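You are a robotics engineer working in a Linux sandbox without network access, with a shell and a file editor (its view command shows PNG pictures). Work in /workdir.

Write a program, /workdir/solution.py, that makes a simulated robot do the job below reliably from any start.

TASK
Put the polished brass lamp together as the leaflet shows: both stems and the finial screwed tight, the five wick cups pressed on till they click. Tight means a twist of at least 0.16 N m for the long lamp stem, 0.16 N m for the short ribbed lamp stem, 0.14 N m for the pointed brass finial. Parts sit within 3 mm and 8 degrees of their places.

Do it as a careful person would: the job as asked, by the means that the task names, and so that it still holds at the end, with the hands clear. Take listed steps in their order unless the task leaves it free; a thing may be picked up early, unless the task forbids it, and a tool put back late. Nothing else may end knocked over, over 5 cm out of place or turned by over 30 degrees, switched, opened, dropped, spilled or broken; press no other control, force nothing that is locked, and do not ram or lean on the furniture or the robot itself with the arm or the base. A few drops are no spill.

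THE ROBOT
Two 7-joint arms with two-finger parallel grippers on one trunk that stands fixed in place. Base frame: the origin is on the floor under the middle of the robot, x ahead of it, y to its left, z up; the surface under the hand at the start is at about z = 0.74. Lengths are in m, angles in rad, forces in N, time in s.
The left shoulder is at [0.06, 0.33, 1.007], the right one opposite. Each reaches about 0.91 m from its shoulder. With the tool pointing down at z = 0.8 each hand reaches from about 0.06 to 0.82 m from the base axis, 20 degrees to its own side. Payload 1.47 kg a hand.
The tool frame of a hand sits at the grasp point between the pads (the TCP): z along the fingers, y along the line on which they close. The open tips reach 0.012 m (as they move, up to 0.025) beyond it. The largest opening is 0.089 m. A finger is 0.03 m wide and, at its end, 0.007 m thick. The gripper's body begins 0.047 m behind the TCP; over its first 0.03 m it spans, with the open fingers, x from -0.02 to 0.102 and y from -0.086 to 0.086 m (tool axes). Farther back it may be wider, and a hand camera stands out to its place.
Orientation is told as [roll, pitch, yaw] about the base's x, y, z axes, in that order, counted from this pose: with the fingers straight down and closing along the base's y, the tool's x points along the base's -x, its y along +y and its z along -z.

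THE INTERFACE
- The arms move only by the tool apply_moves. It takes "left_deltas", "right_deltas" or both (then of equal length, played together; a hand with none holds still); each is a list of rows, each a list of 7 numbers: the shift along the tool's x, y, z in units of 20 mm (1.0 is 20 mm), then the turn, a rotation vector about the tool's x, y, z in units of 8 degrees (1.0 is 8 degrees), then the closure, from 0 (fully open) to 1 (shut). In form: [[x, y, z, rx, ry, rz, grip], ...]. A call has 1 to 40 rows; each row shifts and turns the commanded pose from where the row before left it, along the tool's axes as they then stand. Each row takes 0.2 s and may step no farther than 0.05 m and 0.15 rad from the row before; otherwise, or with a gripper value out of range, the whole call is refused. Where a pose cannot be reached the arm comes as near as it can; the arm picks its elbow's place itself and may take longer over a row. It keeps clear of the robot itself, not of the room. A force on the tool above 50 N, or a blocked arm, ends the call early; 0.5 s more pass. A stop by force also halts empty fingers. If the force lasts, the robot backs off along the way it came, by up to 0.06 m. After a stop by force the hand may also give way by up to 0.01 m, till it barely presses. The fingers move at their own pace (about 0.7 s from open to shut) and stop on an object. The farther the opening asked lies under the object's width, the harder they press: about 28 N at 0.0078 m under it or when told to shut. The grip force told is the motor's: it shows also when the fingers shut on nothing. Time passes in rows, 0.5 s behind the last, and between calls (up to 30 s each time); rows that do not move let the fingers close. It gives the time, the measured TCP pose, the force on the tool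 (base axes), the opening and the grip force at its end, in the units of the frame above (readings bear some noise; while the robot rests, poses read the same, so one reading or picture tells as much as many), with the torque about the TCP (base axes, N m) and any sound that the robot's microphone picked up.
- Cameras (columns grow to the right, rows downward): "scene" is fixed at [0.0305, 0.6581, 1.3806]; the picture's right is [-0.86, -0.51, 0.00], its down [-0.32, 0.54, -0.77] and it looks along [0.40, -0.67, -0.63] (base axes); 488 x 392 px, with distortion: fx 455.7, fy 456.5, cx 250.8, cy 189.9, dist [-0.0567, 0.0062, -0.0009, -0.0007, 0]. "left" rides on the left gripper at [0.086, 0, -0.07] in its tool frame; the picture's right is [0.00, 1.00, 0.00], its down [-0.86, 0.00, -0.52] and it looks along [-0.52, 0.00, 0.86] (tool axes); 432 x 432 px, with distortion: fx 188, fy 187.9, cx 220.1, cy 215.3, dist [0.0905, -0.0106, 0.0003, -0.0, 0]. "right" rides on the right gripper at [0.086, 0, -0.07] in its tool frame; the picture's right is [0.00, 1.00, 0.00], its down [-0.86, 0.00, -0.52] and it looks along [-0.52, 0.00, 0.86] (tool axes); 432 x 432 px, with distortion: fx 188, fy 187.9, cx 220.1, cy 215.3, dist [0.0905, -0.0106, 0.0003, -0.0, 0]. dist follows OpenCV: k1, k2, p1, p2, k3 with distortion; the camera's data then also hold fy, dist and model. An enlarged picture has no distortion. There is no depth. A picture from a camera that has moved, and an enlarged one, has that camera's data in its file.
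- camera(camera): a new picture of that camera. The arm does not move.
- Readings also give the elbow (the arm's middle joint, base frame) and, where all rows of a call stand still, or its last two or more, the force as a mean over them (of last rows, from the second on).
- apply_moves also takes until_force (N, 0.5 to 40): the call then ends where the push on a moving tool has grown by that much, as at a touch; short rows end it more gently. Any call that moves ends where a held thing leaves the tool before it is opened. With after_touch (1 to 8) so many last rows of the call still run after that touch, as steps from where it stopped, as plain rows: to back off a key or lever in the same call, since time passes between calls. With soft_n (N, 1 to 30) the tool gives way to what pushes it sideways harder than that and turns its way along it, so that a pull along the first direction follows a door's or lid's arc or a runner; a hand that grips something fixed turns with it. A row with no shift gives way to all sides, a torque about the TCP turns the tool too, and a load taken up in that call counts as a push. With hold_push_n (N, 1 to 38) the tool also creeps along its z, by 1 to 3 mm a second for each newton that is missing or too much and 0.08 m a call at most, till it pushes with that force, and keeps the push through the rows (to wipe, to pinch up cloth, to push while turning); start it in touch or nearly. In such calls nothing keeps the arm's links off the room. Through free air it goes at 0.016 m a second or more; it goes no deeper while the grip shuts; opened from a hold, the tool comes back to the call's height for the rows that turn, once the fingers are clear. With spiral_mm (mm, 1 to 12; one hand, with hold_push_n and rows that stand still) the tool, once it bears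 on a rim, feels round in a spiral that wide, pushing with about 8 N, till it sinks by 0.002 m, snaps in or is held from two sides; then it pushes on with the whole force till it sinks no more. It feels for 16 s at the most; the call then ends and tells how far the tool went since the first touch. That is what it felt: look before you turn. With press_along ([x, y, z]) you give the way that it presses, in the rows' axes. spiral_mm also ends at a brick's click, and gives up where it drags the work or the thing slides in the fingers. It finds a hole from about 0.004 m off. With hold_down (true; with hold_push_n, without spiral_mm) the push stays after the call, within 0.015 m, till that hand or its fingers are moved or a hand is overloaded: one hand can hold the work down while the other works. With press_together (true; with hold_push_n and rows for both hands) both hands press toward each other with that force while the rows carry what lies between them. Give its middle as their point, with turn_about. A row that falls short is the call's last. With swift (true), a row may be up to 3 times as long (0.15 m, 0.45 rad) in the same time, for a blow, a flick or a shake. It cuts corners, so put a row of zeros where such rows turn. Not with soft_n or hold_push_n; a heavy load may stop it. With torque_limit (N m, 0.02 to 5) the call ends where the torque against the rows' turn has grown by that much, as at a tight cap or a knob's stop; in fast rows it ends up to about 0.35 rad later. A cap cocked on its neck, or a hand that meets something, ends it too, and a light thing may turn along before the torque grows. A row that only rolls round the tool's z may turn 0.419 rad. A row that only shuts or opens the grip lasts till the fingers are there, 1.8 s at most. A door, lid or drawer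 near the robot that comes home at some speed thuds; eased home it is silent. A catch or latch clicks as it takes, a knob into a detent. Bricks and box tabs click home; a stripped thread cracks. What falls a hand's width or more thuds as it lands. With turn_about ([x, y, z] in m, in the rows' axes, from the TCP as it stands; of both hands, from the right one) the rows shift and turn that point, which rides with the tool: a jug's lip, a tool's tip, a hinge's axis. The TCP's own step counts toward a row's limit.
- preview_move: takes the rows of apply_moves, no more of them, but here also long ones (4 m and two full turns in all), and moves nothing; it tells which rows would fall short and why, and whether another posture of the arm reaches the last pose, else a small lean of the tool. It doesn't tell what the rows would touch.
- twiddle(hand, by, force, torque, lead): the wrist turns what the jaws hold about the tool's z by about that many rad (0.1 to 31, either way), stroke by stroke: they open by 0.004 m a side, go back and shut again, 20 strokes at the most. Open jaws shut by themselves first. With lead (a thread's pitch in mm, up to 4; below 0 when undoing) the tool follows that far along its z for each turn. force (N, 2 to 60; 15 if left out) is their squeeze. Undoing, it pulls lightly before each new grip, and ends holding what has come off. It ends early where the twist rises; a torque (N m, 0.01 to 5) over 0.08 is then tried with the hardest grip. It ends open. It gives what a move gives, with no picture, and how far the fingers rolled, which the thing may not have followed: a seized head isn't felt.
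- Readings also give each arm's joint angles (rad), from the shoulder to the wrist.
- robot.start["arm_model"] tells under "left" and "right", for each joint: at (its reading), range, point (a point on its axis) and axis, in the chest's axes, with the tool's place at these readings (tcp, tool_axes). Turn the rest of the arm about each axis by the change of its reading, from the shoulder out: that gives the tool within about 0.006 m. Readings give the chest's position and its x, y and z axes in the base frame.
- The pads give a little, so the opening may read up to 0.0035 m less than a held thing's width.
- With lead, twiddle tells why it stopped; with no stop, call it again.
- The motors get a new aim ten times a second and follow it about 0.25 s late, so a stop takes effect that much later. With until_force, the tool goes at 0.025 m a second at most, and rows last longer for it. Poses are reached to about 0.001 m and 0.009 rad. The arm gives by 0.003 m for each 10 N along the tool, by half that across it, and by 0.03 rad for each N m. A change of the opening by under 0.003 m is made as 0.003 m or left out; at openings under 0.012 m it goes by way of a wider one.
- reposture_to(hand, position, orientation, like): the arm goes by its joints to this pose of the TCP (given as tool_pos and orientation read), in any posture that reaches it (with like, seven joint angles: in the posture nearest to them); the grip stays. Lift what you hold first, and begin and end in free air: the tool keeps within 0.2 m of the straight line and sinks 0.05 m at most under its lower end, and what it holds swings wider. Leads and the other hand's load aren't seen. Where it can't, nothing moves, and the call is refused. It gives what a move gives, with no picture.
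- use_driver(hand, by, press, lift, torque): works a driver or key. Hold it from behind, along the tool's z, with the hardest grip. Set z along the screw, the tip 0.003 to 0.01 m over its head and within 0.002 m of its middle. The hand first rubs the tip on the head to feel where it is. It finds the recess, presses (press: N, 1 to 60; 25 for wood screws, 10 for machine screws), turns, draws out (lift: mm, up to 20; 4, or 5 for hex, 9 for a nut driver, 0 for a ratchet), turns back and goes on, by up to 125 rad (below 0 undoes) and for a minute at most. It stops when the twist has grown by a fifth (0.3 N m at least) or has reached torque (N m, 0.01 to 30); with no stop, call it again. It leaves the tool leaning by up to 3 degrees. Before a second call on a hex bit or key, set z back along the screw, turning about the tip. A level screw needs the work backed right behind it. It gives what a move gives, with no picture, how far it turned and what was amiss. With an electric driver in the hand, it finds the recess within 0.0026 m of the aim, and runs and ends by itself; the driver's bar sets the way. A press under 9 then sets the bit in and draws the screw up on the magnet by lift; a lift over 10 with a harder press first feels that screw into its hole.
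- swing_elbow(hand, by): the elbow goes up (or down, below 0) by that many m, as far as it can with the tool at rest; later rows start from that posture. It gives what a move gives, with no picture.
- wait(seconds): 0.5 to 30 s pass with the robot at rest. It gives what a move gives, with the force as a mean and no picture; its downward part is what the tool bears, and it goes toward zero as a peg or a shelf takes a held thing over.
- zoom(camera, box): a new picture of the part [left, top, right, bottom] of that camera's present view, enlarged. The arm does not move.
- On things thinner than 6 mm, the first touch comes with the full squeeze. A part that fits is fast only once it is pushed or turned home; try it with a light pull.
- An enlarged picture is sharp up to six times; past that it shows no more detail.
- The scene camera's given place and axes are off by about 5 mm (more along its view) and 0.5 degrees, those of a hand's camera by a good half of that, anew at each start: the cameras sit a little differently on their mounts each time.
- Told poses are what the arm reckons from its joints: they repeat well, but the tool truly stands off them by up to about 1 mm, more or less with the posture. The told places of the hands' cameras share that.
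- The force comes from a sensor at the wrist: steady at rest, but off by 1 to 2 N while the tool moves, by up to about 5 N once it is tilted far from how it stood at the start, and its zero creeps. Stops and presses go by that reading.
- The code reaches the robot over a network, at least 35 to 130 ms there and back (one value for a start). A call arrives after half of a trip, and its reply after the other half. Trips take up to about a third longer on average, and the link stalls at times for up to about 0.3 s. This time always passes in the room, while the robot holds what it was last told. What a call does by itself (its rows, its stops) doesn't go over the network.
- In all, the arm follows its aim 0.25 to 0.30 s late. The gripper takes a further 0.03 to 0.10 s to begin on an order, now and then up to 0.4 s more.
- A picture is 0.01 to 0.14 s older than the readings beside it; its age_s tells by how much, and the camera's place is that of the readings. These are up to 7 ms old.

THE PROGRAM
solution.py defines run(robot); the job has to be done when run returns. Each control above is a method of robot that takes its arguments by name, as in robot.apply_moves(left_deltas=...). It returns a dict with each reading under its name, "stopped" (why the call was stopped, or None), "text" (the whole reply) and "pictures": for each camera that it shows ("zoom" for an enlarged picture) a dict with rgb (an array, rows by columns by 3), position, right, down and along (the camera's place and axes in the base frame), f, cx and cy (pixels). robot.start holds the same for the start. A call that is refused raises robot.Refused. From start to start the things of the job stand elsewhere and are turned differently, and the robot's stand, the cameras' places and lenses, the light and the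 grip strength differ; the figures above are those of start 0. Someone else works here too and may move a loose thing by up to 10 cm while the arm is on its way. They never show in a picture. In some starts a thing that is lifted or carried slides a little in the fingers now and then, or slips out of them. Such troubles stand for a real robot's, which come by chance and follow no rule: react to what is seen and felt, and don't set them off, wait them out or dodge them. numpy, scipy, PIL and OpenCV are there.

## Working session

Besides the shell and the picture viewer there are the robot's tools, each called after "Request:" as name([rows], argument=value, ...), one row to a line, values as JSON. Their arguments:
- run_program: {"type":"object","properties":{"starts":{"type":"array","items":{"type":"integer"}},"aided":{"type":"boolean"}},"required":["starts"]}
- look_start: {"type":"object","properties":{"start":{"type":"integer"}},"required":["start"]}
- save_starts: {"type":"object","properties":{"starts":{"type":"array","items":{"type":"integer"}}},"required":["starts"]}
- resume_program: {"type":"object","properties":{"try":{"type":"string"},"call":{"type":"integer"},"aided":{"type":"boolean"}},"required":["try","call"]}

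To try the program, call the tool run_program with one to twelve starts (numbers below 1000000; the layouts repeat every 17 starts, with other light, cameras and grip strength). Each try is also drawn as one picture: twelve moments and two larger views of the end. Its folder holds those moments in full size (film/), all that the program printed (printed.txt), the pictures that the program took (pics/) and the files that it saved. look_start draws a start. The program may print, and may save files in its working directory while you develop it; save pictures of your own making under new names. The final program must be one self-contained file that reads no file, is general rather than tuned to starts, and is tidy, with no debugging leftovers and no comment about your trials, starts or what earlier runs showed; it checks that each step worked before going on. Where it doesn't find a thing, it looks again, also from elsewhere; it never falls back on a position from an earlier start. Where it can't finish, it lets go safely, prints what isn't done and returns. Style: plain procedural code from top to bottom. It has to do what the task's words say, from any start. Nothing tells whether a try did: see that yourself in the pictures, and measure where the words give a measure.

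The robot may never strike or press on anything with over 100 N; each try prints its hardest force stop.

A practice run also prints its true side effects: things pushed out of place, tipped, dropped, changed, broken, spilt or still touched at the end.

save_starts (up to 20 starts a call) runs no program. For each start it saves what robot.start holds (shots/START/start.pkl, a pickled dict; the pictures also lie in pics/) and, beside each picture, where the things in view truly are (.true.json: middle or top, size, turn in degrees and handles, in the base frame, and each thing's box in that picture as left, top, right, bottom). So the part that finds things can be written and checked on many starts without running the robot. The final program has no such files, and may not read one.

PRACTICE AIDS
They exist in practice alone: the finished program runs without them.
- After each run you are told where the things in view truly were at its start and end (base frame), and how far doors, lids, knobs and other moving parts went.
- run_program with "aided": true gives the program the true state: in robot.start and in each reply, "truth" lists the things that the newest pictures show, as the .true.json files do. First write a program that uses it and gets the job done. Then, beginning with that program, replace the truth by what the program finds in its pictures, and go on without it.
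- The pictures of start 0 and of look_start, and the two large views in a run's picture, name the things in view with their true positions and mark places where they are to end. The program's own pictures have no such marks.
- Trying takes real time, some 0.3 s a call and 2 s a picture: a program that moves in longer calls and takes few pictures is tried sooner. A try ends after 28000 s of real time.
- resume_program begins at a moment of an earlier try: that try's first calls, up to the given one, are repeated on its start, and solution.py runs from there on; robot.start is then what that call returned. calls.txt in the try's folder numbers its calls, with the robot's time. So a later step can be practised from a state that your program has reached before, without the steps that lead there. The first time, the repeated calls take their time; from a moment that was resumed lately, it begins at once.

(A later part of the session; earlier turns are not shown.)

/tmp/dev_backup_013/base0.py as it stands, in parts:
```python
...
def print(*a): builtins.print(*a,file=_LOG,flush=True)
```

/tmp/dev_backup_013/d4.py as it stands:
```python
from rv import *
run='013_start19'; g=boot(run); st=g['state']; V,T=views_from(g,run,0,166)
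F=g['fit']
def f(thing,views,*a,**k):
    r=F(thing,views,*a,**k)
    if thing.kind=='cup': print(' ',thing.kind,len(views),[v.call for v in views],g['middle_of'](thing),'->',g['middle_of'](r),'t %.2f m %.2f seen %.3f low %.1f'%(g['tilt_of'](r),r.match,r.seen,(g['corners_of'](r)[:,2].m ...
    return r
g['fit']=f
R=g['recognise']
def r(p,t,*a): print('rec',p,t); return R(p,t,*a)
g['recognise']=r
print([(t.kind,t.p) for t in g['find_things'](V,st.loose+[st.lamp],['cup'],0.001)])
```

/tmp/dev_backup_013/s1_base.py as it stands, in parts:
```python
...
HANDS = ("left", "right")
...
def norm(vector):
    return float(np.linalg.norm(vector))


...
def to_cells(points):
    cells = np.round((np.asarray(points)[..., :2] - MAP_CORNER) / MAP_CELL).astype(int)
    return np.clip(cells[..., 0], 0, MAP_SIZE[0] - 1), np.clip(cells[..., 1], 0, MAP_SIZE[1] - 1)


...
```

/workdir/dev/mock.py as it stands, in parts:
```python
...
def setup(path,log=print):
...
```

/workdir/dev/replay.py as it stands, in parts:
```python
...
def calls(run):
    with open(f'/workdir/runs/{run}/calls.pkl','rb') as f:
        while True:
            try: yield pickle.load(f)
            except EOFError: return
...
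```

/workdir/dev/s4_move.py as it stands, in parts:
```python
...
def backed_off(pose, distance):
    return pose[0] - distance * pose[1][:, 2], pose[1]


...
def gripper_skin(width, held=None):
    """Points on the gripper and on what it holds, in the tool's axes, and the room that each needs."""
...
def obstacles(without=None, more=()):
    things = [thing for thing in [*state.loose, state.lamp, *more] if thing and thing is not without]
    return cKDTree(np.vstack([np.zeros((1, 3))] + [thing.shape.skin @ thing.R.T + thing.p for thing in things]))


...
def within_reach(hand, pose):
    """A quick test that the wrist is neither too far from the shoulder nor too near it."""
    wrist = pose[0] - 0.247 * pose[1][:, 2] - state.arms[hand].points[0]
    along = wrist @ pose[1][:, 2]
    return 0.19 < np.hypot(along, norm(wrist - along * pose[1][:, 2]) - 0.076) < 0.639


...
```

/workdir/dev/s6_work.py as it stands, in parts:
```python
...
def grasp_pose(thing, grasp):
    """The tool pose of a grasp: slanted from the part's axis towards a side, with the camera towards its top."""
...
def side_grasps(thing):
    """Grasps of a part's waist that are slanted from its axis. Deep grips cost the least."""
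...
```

```bash
cd /workdir/dev; for s in 27 28 29 24; do echo == $s; grep -B6 -A3 RETRY ../runs/014_start$s/dev.txt | cut -c1-220 | head -50; done
```

```text
== 27
225/226 down True [0.6 0.1 1.7]
229/229 PICK right finial [0.39 -0.26 0.765] t 1.57 s 1.13 1 d 0.009 0.003
237/233 reposture left 0 [-0.583 -0.543 0.017 2.25 0.005 1.44 -0.569]
245/239 close [0.1 -0.6 -0.1] ax 0.007 m 0.878 0.098 abs 0.005 ERR[-0.1 -0.9 -1.3] t90/90
255/246 gripped 26.8  [0.1 -0.5 -0.5] [0.4 -0.3 0.1]
255/247 absence 0.19 ERR[-0.3 -0.5 -0.3] t90/90
257/249 RETRY the fingers took a poor hold of the finial
267/268 stock () missing (finial)
300/317 stock ((finial, [0.587 -0.494 0.751], 90, False, 0.875)) missing ()
300/317 PICK left dish [0.609 0.294 0.76] t 0.219
--
556/503 absence 0 ERR[0.2 0.7 -0.4] t0/0
563/510 load [0.1 0 0.8] ax [0 0] m 0.792 0.028 abs 0.026 ERR[-0.3 0.2 -0.6] t1/0 was ERR[-0.4 0.3 0.2] t1/0
563/510 load [-2.9 -0.1 1.8] ax [0.208 -0] m 0.667 0.027 abs 0.02 ERR[-1 0.8 -1.8] t12/0 was ERR[-0.4 0.3 0.2] t1/0
563/511 lamp [-0.4 -1] yaw -0.002 m 0.965 0.54 abs 0 ERR[-0.4 -0.2 -0.1] t0/0
569/513 lowered 0 of 28 [0.2 0.4] [0 -0.6 0.5]
569/513 PUT bead True
577/519 RETRY no grip on the short was found
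594/541 stock () missing ()
594/541 RETRY no grip on the short was found
605/560 stock () missing ()
605/560 RETRY no grip on the short was found
613/577 stock () missing ()
613/577 RETRY no grip on the short was found
622/594 stock () missing ()
622/594 RETRY no grip on the short was found
630/611 stock () missing ()
630/611 RETRY no grip on the short was found
638/628 stock () missing ()
638/628 RETRY no grip on the short was found
646/645 stock () missing ()
646/645 RETRY no grip on the short was found
659/651 END real 1681 s cpu 63 s (334676)
== 28
169/173 close [-0.2 0.4 -0] ax 0.002 m 0.91 0.242 abs 0 ERR[-0.7 0.1 -0.4] t91/91
179/180 gripped 29.6  [0.4 -0.1 -0.1] [-0.1 -0.7 0]
179/181 absence 0.037 ERR[-0.7 0.1 -0.4] t91/91
182/184 load [-0.1 -0.1 0.2] ax [0 0] m 0.967 0.134 abs 0.035 ERR[0.3 -0.5 -0.5] t91/91 was ERR[0.2 -0.4 -0.3] t91/91
182/184 load [-0.2 -0.1 0.4] ax [0.001 0] m 0.944 0.128 abs 0.035 ERR[0.5 -0.5 -0.7] t91/91 was ERR[0.2 -0.4 -0.3] t91/91
182/185 SET DOWN [0.384 0.236 0.752] (-1.97, [0.004 1.25 -0])
184/186 RETRY the long slipped out of the fingers
185/188 RETRY the arm met something on its way
194/207 stock ((long, [0.366 0.159 0.766], 91, False, 0.888)) missing ()
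194/207 PICK right long [0.366 0.159 0.766] t 1.58 s 1.15 1 d 0.009 0
213/216 close [0.1 -1 0.1] ax 0.014 m 0.963 0.234 abs 0 ERR[0 -0.6 -1] t92/91
--
673/547 twist 0.2 4.01 [-2 -2.4 11.5] 1.63
675/549 twist 0.22 4.02 [-1.9 -2.2 11.7] 1.59
677/551 twist 0.21 4.03 [-0.8 -0.9 10.7] 1.53
679/553 twist 0.32 4.04 [-0.4 -0.7 10.7] 1.49
679/553 PUT long True
694/560 reposture right 0 [-0.588 -0.545 0.017 2.25 0.012 1.44 -0.572]
694/560 RETRY no grip on the ring was found
705/579 stock () missing ()
705/579 RETRY no grip on the ring was found
714/596 stock () missing ()
714/596 RETRY no grip on the ring was found
723/613 stock () missing ()
723/613 RETRY no grip on the ring was found
732/630 stock () missing ()
732/630 RETRY no grip on the ring was found
741/647 stock () missing ()
741/647 RETRY no grip on the ring was found
750/664 stock () missing ()
750/664 RETRY no grip on the ring was found
759/681 stock () missing ()
759/681 RETRY no grip on the ring was found
771/687 END real 1895 s cpu 68 s (331820)
== 29
633/621 lowered 1.3 of 48 [0 -0.4] [0 -0.5 -1.7]
633/621 PUT dish True
637/624 PICK left bead [0.394 0.085 0.761] t 0
642/630 close [-0.1 0.2 -0] ax 0 m 1 0.1 abs 0 ERR[0.2 0.6 -0.5] t0/0
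652/637 gripped 31.9  [-0.3 -0 0.8] [-0.2 -0.3 0.4]
652/638 absence 0 ERR[0.2 0.6 -0.5] t0/0
655/640 RETRY the bead slipped out of the fingers
664/659 stock ((bead, [0.395 0.092 0.761], 0, True, 0.992)) missing ()
664/659 PICK left bead [0.395 0.092 0.761] t 0
670/665 close [0.5 0.2 0] ax 0 m 1 0.1 abs 0 ERR[0.2 1 -0.7] t0/0
--
1047/929 twist 0.25 3.99 [-2 1.1 10.7] 0.976
1047/929 PUT short True
1051/932 PICK right cup [0.408 -0.22 0.764] t 0
1056/935 reposture left 0 [-0.586 -0.541 0.019 2.24 0.01 1.44 -0.572]
1064/941 close [-1 -0.1 0] ax 0 m 0.764 0.082 abs 0.003 ERR[-0.3 -0 -0.9] t0/0
1071/945 gripped 0  [-0.2 -0.2 0] [-0.4 0.2 -0.2]
1074/947 RETRY the fingers missed the cup
1082/966 stock ((cup, [0.444 -0.185 0.764], 0, True, 0.993)) missing ()
1082/966 PICK right cup [0.444 -0.185 0.764] t 0
1089/972 close [0.1 0.1 0] ax 0 m 0.759 0.033 abs 0.001 ERR[0.8 -0.6 -0.6] t0/0
== 24
```

```bash
cd /workdir/dev; cat pic.py tr.py | head -60; python3 tr.py 014_start28 180 192 2>&1 | cut -c1-220; python3 pic.py 014_start27 239 247 
```

```text
import sys
from replay import *
run=sys.argv[1]; want=[int(a) for a in sys.argv[2:]]; ims=[]
for i,(n,k,q) in enumerate(calls(run)):
    if i in want and q.get('pictures'):
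        for p in unpack(q)['pictures'].values():
            im=cv2.resize(np.ascontiguousarray(p['rgb'][...,::-1]),(330,330),interpolation=cv2.INTER_AREA); cv2.putText(im,str(i),(3,15),0,0.5,(255,255,255),1); ims.append(im)
    if i>=max(want): break
nc=min(4,len(ims)); ims+=[np.zeros_like(ims[0])]*(-len(ims)%nc)
cv2.imwrite('/tmp/m.png',np.vstack([np.hstack(ims[i:i+nc]) for i in range(0,len(ims),nc)]))
import sys
from replay import *
from vt import NAMES
run=sys.argv[1]; kinds=sys.argv[2].split(','); last={}
for i,(n,k,q) in enumerate(calls(run)):
    for t in q.get('truth') or []:
        kind=NAMES.get(t['name'],'board' if 'board' in t['name'] else None)
        if kind in kinds:
            v=np.array([*t['centre'],t['yaw']/1000,t.get('tilt',0)/1000])
            if v is None: print(t); sys.exit()
            if kind not in last or abs(v-last[kind]).max()>0.0015: print(i,kind,np.round(v*1e3,1)); last[kind]=v
```

View /tmp/m.png

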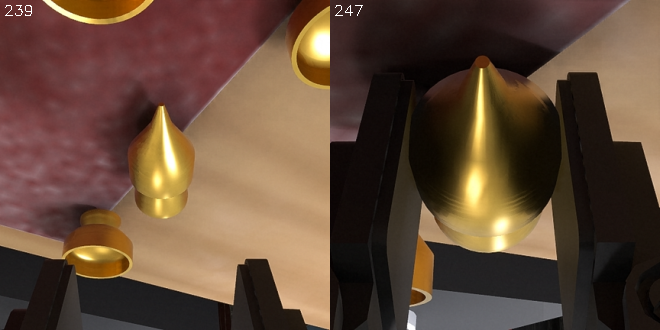

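```bash
cd /workdir/dev; cat replay.py | head -50; cat > cl.py <<'E'
"""cl.py run a b: the calls between two numbers."""
import sys
from replay import *
np.set_printoptions(precision=3,suppress=True,linewidth=220)
run=sys.argv[1]; a,b=int(sys.argv[2]),int(sys.argv[3])
for i,(n,k,q) in enumerate(calls(run)):
    if i>b: break
    if i<a: continue
    h='left' if 'left_deltas' in k or k.get('hand')=='left' or k.get('camera')=='left' else 'right'
    if n in('zoom','preview_move'): print(i,n,h); continue
    rows=k.get(h+'_deltas',[])
    print(i,n[:5],h[0],len(rows),{x:v for x,v in k.items() if 'deltas' not in x and x in('until_force','hold_push_n','torque_limit')},np.array(q[h+'_tool_pos']),np.array(q[h+'_orientation']),'F',np.array(q[h+'_wrist_force']).round(1),'w',q[h+'_grip_width'],(q.get('stopped') or '')[:110],q.get('heard',''))
E
python3 cl.py 014_start28 182 192; python3 tr.py 014_start28 long | head
```

```text
"""Replays a run's logged calls against its own solution.py up to call N; returns the program's globals."""
import pickle,sys,os
import numpy as np,cv2
class Halt(BaseException): pass
def calls(run):
    with open(f'/workdir/runs/{run}/calls.pkl','rb') as f:
        while True:
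            try: yield pickle.load(f)
            except EOFError: return
def unpack(q):
    if q.get('pictures'):
        q=dict(q); q['pictures']={k:({**p,'rgb':cv2.imdecode(p['rgb'],1)} if p['rgb'].ndim<3 else p) for k,p in q['pictures'].items()}
    return q
class Replay:
    class Refused(Exception): pass
    def __init__(s,run,upto): s.it=calls(run); s.start=next(s.it)[2]; s.n=0; s.upto=upto
    def __getattr__(s,name):
        def f(**kw):
            if s.n>=s.upto: raise Halt()
            s.n+=1
            try: nm,k,q=next(s.it)
            except StopIteration: raise Halt()
            assert nm==name,(s.n,nm,name)
            return unpack(q)
        return f
def replay(run,upto):
    src=open(f'/workdir/runs/{run}/solution.py').read().split('# ---- development shim')[0]
    g={'note':lambda *a:None,'mm':lambda a:0,'err':lambda t:''}; exec(compile(src,'sol','exec'),g)
    try: g['run'](Replay(run,upto))
    except Halt: pass
    except g['Retry'] as e: print('Retry',e)
    return g
def snapshot(state):
    from types import SimpleNamespace as R
    d={k:v for k,v in vars(state).items() if k not in('robot','shapes','ground','wide_ground')}
    strip=lambda t: t and R(**{**vars(t),'sightings':[],'shape':None if t.shape is state.shapes[t.kind] else t.shape})
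    d['loose']=[strip(t) for t in state.loose]; d['mounted']=[strip(t) for t in state.mounted]; d['lamp']=strip(state.lamp)
    d['held']={h:strip(t) for h,t in state.held.items()}
    d['reading']={k:v for k,v in state.reading.items() if k!='pictures'}
    d['floor']=state.floor.astype(np.float32); d['bank']=state.bank.astype(np.float32)
    return d
def restore(g,d):
    import copy
    state=g['state']; vars(state).update(copy.deepcopy(d)); state.shapes=g['SHAPES']
    for t in state.loose+state.mounted+[state.lamp]+list(state.held.values()):
        if t and t.shape is None: t.shape=g['SHAPES'][t.kind]
    g['set_ground'](state.floor.astype(float),state.bank.astype(float))
if __name__=='__main__':
    for n in sys.argv[2:]:
        g=replay(sys.argv[1],int(n)); pickle.dump(snapshot(g['state']),open(f'/tmp/snap_{n}.pkl','wb'))
182 apply l 3 {} [0.422 0.165 0.8  ] [-0.002 -0.356  0.   ] F [ 0.   0.  -2.8] w 0.0296  
183 apply l 4 {} [0.398 0.166 0.865] [ 0.    -0.348 -0.007] F [-0.4 -0.3 -3.1] w 0.0296  
184 zoom left
185 preview_move left
186 apply l 3 {} [0.398 0.165 0.866] [-0.004  0.002 -0.007] F [ 0.3 -0.3 -0.5] w 0.0 stopped in row 3 (left hand): the held thing left the tool; the commanded pose is now the measured one 
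187 preview_move left
188 apply l 3 {} [0.398 0.165 0.895] [-0.004  0.002 -0.007] F [-0.2  0.3 -0.5] w 0.0 stopped in row 1 (left hand): the held thing left the tool; the commanded pose is now the measured one 
189 preview_move left
190 apply l 3 {} [0.397 0.166 0.98 ] [-0.004  0.    -0.007] F [ 0.1 -0.6 -0.5] w 0.0  
191 apply l 1 {} [0.378 0.165 0.979] [-0.004  0.    -0.007] F [-0.6 -0.3  0. ] w 0.0  
192 apply l 1 {} [0.378 0.165 0.979] [-0.004  0.002 -0.007] F [ 0.  -0.3 -0.1] w 0.0  
0 long [406. 165. 767. 180.  91.]
179 long [ 406.  165.  767. -171.   91.]
182 long [ 399.  165.  786. -179.   92.]
183 long [ 375.  166.  851. -174.   91.]
186 long [366. 159. 767. -92.  91.]
223 long [358. 159. 784. -92.  92.]
224 long [327. 159. 847. -92.  91.]
227 long [321. 160. 855. -62.  65.]
228 long [ 341. -102.  853.   96.   67.]
229 long [ 338. -100.  848.  122.    2.]
```

```bash
cd /workdir/dev; cat d4.py d5.py; ls ../runs/014_start27/snap* ../runs/014_start22/snap* ../runs/014_start21/snap* | tr '\n' ' '; grep -h "^[0-9/]* lamp\|RETRY\|PUT" ../runs/014_start25/dev.txt | tail -32 | cut -c1-150
```

```text
from mock import *
import sys,glob
run,kind=sys.argv[1],sys.argv[2]
path=sorted(glob.glob(f'/workdir/runs/{run}/snap_*_mount.gz'))[-1]
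g=setup(path); st=g['state']; globals().update({k:v for k,v in g.items() if not k.startswith('__') and k not in('print',)})
thing=[t for t in st.loose if t.kind==kind][0]
print(thing.p,tilt_of(thing),thing.R[:,2],'lamp',st.lamp.p,{h:reading(h,'joint angles') for h in HANDS})
print(st.arms['left'].range.T)
gs=clear_grasps(thing,side_grasps(thing)+(top_grasps(thing) if is_upright(thing) else [])); print(len(gs))
tree=obstacles()
for gr in gs[:int(sys.argv[3])]:
    print('s%.2f f%d d%.4f a%.3f o%.3f c%.1f'%(gr.slant,gr.flip,gr.depth,gr.aside,gr.opening,gr.cost),'yaw %.2f'%split_frame(gr.pose[1])[0],[(h[0],within_reach(h,gr.pose),within_reach(h,backed_off(gr.pose,BACK_OFF)),plan_pick(h,thing,gr,tree)) for h in HANDS])
from mock import *
import sys,glob
run,kind=sys.argv[1],sys.argv[2]
path=sorted(glob.glob(f'/workdir/runs/{run}/snap_*_mount.gz'))[-1]
g=setup(path); st=g['state']; globals().update({k:v for k,v in g.items() if not k.startswith('__') and k not in('print',)})
np.set_printoptions(precision=3)
thing=[t for t in st.loose if t.kind==kind][0]
print(thing.p,thing.R[:,2]); i,j=to_cells(thing.p+0.028*thing.R[:,2]); print('x',MAP_CORNER[0]+MAP_CELL*(i-12),np.round((st.ground[i-12:i+30,j]-st.table_height)*1e3).astype(int))
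best={}
for gr in side_grasps(thing):
    pose=grasp_pose(thing,gr); sk=gripper_skin(gr.width+0.008); pts=sk.points@pose[1].T+pose[0]; m=pts[:,2]-sk.padding-st.ground[to_cells(pts)]; k=m.argmin()
    key=(round(gr.slant,2),gr.flip)
    if key not in best or m[k]>best[key][0]: best[key]=(m[k],gr.depth,gr.aside,sk.points[k],pts[k])
for k,v in best.items(): print(k,'%.4f'%v[0],*v[1:])
../runs/014_start21/snap_0167_lay_out.gz ../runs/014_start21/snap_0259_mount.gz ../runs/014_start21/snap_0288_mount.gz ../runs/014_start21/snap_0319_mount.gz ../runs/014_start21/snap_0319_search.gz ../runs/014_start21/snap_0387_mount.gz ../runs/014_start21/snap_0387_search.gz ../runs/014_start21/snap_0406_mount.gz ../runs/014_start21/snap_0406_search.gz ../runs/014_start21/snap_0423_mount.gz ../runs/014_start21/snap_0423_search.gz ../runs/014_start21/snap_0440_mount.gz ../runs/014_start21/snap_0440_search.gz ../runs/014_start21/snap_0457_mount.gz ../runs/014_start21/snap_0457_search.gz ../runs/014_start21/snap_0474_mount.gz ../runs/014_start21/snap_0474_search.gz ../runs/014_start21/snap_0491_mount.gz ../runs/014_start22/snap_0166_lay_out.gz ../runs/014_start22/snap_0260_mount.gz ../runs/014_start22/snap_0287_mount.gz ../runs/014_start22/snap_0319_mount.gz ../runs/014_start22/snap_0419_mount.gz ../runs/014_start22/snap_0447_mount.gz ../runs/014_start22/snap_0479_mount.gz ../runs/014_start22/snap_0479_search.gz ../runs/014_start22/snap_0501_mount.gz ../runs/014_start22/snap_0501_search.gz ../runs/014_start22/snap_0518_mount.gz ../runs/014_start22/snap_0518_search.gz ../runs/014_start22/snap_0535_mount.gz ../runs/014_start22/snap_0539_search.gz ../runs/014_start22/snap_0558_mount.gz ../runs/014_start22/snap_0558_search.gz ../runs/014_start22/snap_0575_mount.gz ../runs/014_start22/snap_0575_search.gz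 ../runs/014_start22/snap_0592_mount.gz ../runs/014_start22/snap_0596_search.gz ../runs/014_start22/snap_0615_mount.gz ../runs/014_start27/snap_0167_lay_out.gz ../runs/014_start27/snap_0249_search.gz ../runs/014_start27/snap_0317_lay_out.gz ../runs/014_start27/snap_0317_mount.gz ../runs/014_start27/snap_0347_mount.gz ../runs/014_start27/snap_0374_mount.gz ../runs/014_start27/snap_0458_mount.gz ../runs/014_start27/snap_0488_mount.gz ../runs/014_start27/snap_0516_mount.gz ../runs/014_start27/snap_0519_search.gz ../runs/014_start27/snap_0541_mount.gz ../runs/014_start27/snap_0541_search.gz ../runs/014_start27/snap_0560_mount.gz ../runs/014_start27/snap_0560_search.gz ../runs/014_start27/snap_0577_mount.gz ../runs/014_start27/snap_0577_search.gz ../runs/014_start27/snap_0594_mount.gz ../runs/014_start27/snap_0594_search.gz ../runs/014_start27/snap_0611_mount.gz ../runs/014_start27/snap_0611_search.gz ../runs/014_start27/snap_0628_mount.gz ../runs/014_start27/snap_0628_search.gz ../runs/014_start27/snap_0645_mount.gz 718/623 lamp [-0.1 1.2] yaw 0.005 m 0.93 0.376 abs 0.01 ERR[-0.7 0.8 0.2] t0/0
726/628 PUT bead True
740/640 RETRY something new lies beside the short
773/683 lamp [-0.2 -0.9] yaw 0.039 m 0.995 0.58 abs 0 ERR[-0.7 0.3 0.1] t0/0
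876/751 PUT short True
907/776 lamp [1.3 -0.4] yaw -0.013 m 0.792 0.177 abs 0.023 ERR[0.5 -0.3 0.2] t0/0
928/794 PUT cup True
960/820 lamp [-1 0.9] yaw 0.006 m 0.879 0.186 abs 0.009 ERR[-0.3 0.2 -0.3] t0/0
978/834 PUT cup True
1011/862 lamp [0.4 -1.6] yaw 0.013 m 0.948 0.33 abs 0.004 ERR[0.1 -1 -0.1] t0/0
1032/880 PUT cup True
1063/906 lamp [-0.8 1.8] yaw 1.24 m 0.814 0.177 abs 0.004 ERR[-0.5 0.6 0] t0/0
1070/913 lamp [-0.1 -1] yaw -1.25 m 0.941 0.31 abs 0.005 ERR[-0.5 -0.4 0.2] t0/0
1072/917 lamp [-0.3 0] yaw -0.002 m 0.953 0.308 abs 0.004 ERR[-0.7 -0.3 0] t0/0
1087/929 PUT cup True
1129/959 lamp [0.8 0.9] yaw -3.76 m 0.764 0.17 abs 0.021 ERR[-0.2 0.5 -0.2] t0/0
1141/966 lamp [0.5 -1.6] yaw -0.013 m 0.929 0.375 abs 0.015 ERR[0.3 -0.8 0.1] t0/0
1162/970 PUT cup False
1166/977 lamp [5.3 -2.7] yaw 6.17 m 0.883 0.362 abs 0.002 ERR[-0.4 -0.7 0.2] t0/0
1189/983 PUT cup False
1193/990 lamp [7 -2.7] yaw -0.119 m 0.846 0.347 abs 0.029 ERR[-0.3 -1.3 0.1] t0/0
1215/995 PUT cup False
1219/1002 lamp [1.9 -4.8] yaw -0.057 m 0.88 0.362 abs 0.016 ERR[-0.5 -1.2 -0.1] t0/0
1242/1007 PUT cup False
1243/1008 RETRY the cup did not go on
1246/1012 RETRY the arm met something on its way
1248/1016 RETRY the arm met something on its way
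1250/1020 RETRY the arm met something on its way
1252/1024 RETRY the arm met something on its way
1254/1028 RETRY the arm met something on its way
1256/1032 RETRY the arm met something on its way
1259/1036 RETRY the arm met something on its way
```

```bash
cd /workdir/dev; cat > d6.py <<'E'
from mock import *
import sys,glob
run,kind=sys.argv[1],sys.argv[2]
path=sorted(glob.glob(f'/workdir/runs/{run}/snap_*_{sys.argv[3]}.gz'))[int(sys.argv[4])]
g=setup(path); st=g['state']; globals().update({k:v for k,v in g.items() if not k.startswith('__') and k not in('print',)})
np.set_printoptions(precision=3)
thing=[t for t in st.loose if t.kind==kind][0]
print(thing.p,thing.R[:,2],'lamp',st.lamp.p,[(t.kind,t.p[:2]) for t in st.loose if norm(t.p-thing.p)<0.15 and t is not thing])
tree=obstacles(thing); best={}
for gr in side_grasps(thing):
    pose=grasp_pose(thing,gr); out=[]
    for w,back in [(0,0)]+[(0.008,b) for b in (0,0.012,0.025,0.045,0.07)]:
        sk=gripper_skin(gr.width+w); P=backed_off(pose,back); pts=sk.points@P[1].T+P[0]
        out.append((min(pts[:,2]-sk.padding-st.ground[to_cells(pts)]), (tree.query(pts)[0]-sk.padding).min()))
    out=np.array(out).min(0); key=(round(gr.slant,2),gr.flip); sc=min(out[0]-0.0005,out[1]-0.0025)
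    if key not in best or sc>best[key][0]: best[key]=(sc,out,gr.depth,gr.aside,[within_reach(h,pose) for h in HANDS],[within_reach(h,backed_off(pose,0.09)) for h in HANDS])
for k,v in best.items(): print(k,'%.4f'%v[0],*v[1:])
E
python3 d6.py 014_start27 short lay_out 0;python3 d6.py 014_start27 short mount -1; python3 d6.py 014_start21 long lay_out 0; python3 d6.py 014_start22 short lay_out 0
```

```text
[ 0.644 -0.073  0.755] [-0.998  0.041  0.043] lamp [0.48  0.061 0.751] [('bead', array([ 0.554, -0.053]))]
(0.93, 1) -0.0027 [-0.002  0.019] 0.007 0.0 [np.True_, np.True_] [np.True_, np.True_]
(1.01, 1) -0.0029 [-0.002  0.022] 0.0085 0.0 [np.True_, np.True_] [np.True_, np.True_]
(1.09, 1) -0.0032 [-0.003  0.024] 0.01 0.0 [np.True_, np.True_] [np.True_, np.True_]
(1.18, 1) -0.0048 [-0.004  0.027] 0.01 0.0 [np.True_, np.True_] [np.True_, np.True_]
(1.27, 1) -0.0065 [-0.006  0.029] 0.01 0.0 [np.True_, np.True_] [np.True_, np.True_]
(1.4, 1) -0.0048 [-0.004  0.031] 0.007 0.0 [np.True_, np.True_] [np.True_, np.True_]
(1.53, 1) -0.0029 [-0.002  0.033] 0.007 0.0 [np.True_, np.True_] [np.True_, np.True_]
(1.83, 1) -0.0709 [-0.07   0.028] 0.007 -0.004 [np.False_, np.True_] [np.False_, np.False_]
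(2.13, 1) -0.1676 [-0.167  0.026] 0.012 -0.004 [np.False_, np.False_] [np.False_, np.False_]
(1.53, -1) -0.1126 [-0.112  0.027] 0.007 0.006 [np.True_, np.True_] [np.True_, np.True_]
(1.83, -1) -0.1845 [-0.184  0.026] 0.007 0.006 [np.False_, np.True_] [np.False_, np.True_]
(1.23, -1) -0.0298 [-0.029  0.022] 0.007 0.006 [np.True_, np.True_] [np.True_, np.True_]
(0.93, -1) -0.0027 [-0.002  0.019] 0.007 0.0 [np.True_, np.True_] [np.True_, np.True_]
[ 0.644 -0.073  0.755] [-0.998  0.041  0.043] lamp [0.48  0.06  0.751] []
(0.93, 1) -0.0027 [-0.002  0.011] 0.007 0.0 [np.True_, np.True_] [np.True_, np.True_]
(1.01, 1) -0.0029 [-0.002  0.019] 0.0085 0.0 [np.True_, np.True_] [np.True_, np.True_]
(1.09, 1) -0.0032 [-0.003  0.029] 0.01 0.0 [np.True_, np.True_] [np.True_, np.True_]
(1.18, 1) -0.0048 [-0.004  0.029] 0.01 0.0 [np.True_, np.True_] [np.True_, np.True_]
(1.27, 1) -0.0065 [-0.006  0.031] 0.01 0.0 [np.True_, np.True_] [np.True_, np.True_]
(1.4, 1) -0.0048 [-0.004  0.043] 0.007 0.0 [np.True_, np.True_] [np.True_, np.True_]
(1.53, 1) -0.0029 [-0.002  0.055] 0.007 0.0 [np.True_, np.True_] [np.True_, np.True_]
(1.83, 1) -0.0709 [-0.07   0.072] 0.007 -0.004 [np.False_, np.True_] [np.False_, np.False_]
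(2.13, 1) -0.1676 [-0.167  0.074] 0.012 -0.004 [np.False_, np.False_] [np.False_, np.False_]
(1.53, -1) -0.1126 [-0.112  0.055] 0.007 0.006 [np.True_, np.True_] [np.True_, np.True_]
(1.83, -1) -0.1845 [-0.184  0.072] 0.007 0.006 [np.False_, np.True_] [np.False_, np.True_]
(1.23, -1) -0.0298 [-0.029  0.029] 0.007 0.006 [np.True_, np.True_] [np.True_, np.True_]
(0.93, -1) -0.0027 [-0.002  0.011] 0.007 0.0 [np.True_, np.True_] [np.True_, np.True_]
[ 0.656 -0.114  0.767] [ 0.629  0.777 -0.018] lamp [ 0.58  -0.039  0.751] [('bead', array([ 0.718, -0.148]))]
(0.99, 1) 0.0038 [0.004 0.017] 0.007 0.006 [np.False_, np.False_] [np.False_, np.False_]
(1.07, 1) 0.0041 [0.005 0.017] 0.007 0.006 [np.False_, np.False_] [np.False_, np.False_]
(1.15, 1) 0.0045 [0.005 0.017] 0.007 0.006 [np.False_, np.False_] [np.False_, np.False_]
(1.24, 1) 0.0050 [0.005 0.017] 0.007 0.006 [np.False_, np.False_] [np.False_, np.False_]
(1.33, 1) 0.0055 [0.006 0.016] 0.007 0.006 [np.False_, np.False_] [np.False_, np.False_]
(1.46, 1) 0.0065 [0.007 0.015] 0.007 0.006 [np.False_, np.True_] [np.False_, np.False_]
(1.59, 1) 0.0076 [0.008 0.014] 0.007 0.0 [np.False_, np.True_] [np.False_, np.True_]
(1.89, 1) 0.0047 [0.005 0.013] 0.007 -0.004 [np.False_, np.True_] [np.False_, np.True_]
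(2.19, 1) 0.0026 [0.003 0.011] 0.007 -0.004 [np.False_, np.True_] [np.False_, np.True_]
(1.59, -1) 0.0076 [0.008 0.014] 0.007 0.0 [np.False_, np.True_] [np.False_, np.True_]
(1.89, -1) 0.0053 [0.006 0.014] 0.007 0.006 [np.False_, np.True_] [np.False_, np.True_]
(1.29, -1) 0.0047 [0.005 0.016] 0.007 -0.004 [np.False_, np.False_] [np.False_, np.False_]
(0.99, -1) 0.0026 [0.003 0.017] 0.007 -0.004 [np.False_, np.False_] [np.False_, np.False_]
[ 0.624 -0.115  0.755] [ 0.378  0.924 -0.054] lamp [0.479 0.01  0.751] []
(1.02, 1) -0.1086 [-0.108  0.059] 0.007 0.006 [np.True_, np.False_] [np.True_, np.False_]
(1.1, 1) -0.1010 [-0.101  0.058] 0.012 0.006 [np.True_, np.False_] [np.True_, np.False_]
(1.18, 1) -0.0939 [-0.093  0.063] 0.007 0.006 [np.True_, np.True_] [np.True_, np.False_]
(1.27, 1) -0.0868 [-0.086  0.065] 0.007 0.006 [np.True_, np.True_] [np.True_, np.False_]
(1.36, 1) -0.0757 [-0.075  0.067] 0.007 0.006 [np.True_, np.True_] [np.True_, np.True_]
(1.49, 1) -0.0556 [-0.055  0.07 ] 0.007 0.006 [np.True_, np.True_] [np.True_, np.True_]
(1.62, 1) -0.0454 [-0.045  0.072] 0.007 0.006 [np.True_, np.True_] [np.False_, np.True_]
(1.92, 1) -0.0365 [-0.036  0.075] 0.007 0.006 [np.False_, np.True_] [np.False_, np.True_]
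(2.22, 1) -0.0332 [-0.033  0.075] 0.007 0.006 [np.False_, np.True_] [np.False_, np.True_]
(1.62, -1) -0.0454 [-0.045  0.071] 0.007 -0.004 [np.True_, np.True_] [np.False_, np.True_]
(1.92, -1) -0.0369 [-0.036  0.075] 0.007 -0.004 [np.False_, np.True_] [np.False_, np.True_]
(1.32, -1) -0.0820 [-0.082  0.062] 0.012 -0.004 [np.True_, np.True_] [np.True_, np.True_]
(1.02, -1) -0.1122 [-0.112  0.056] 0.01 -0.004 [np.True_, np.False_] [np.True_, np.False_]
```

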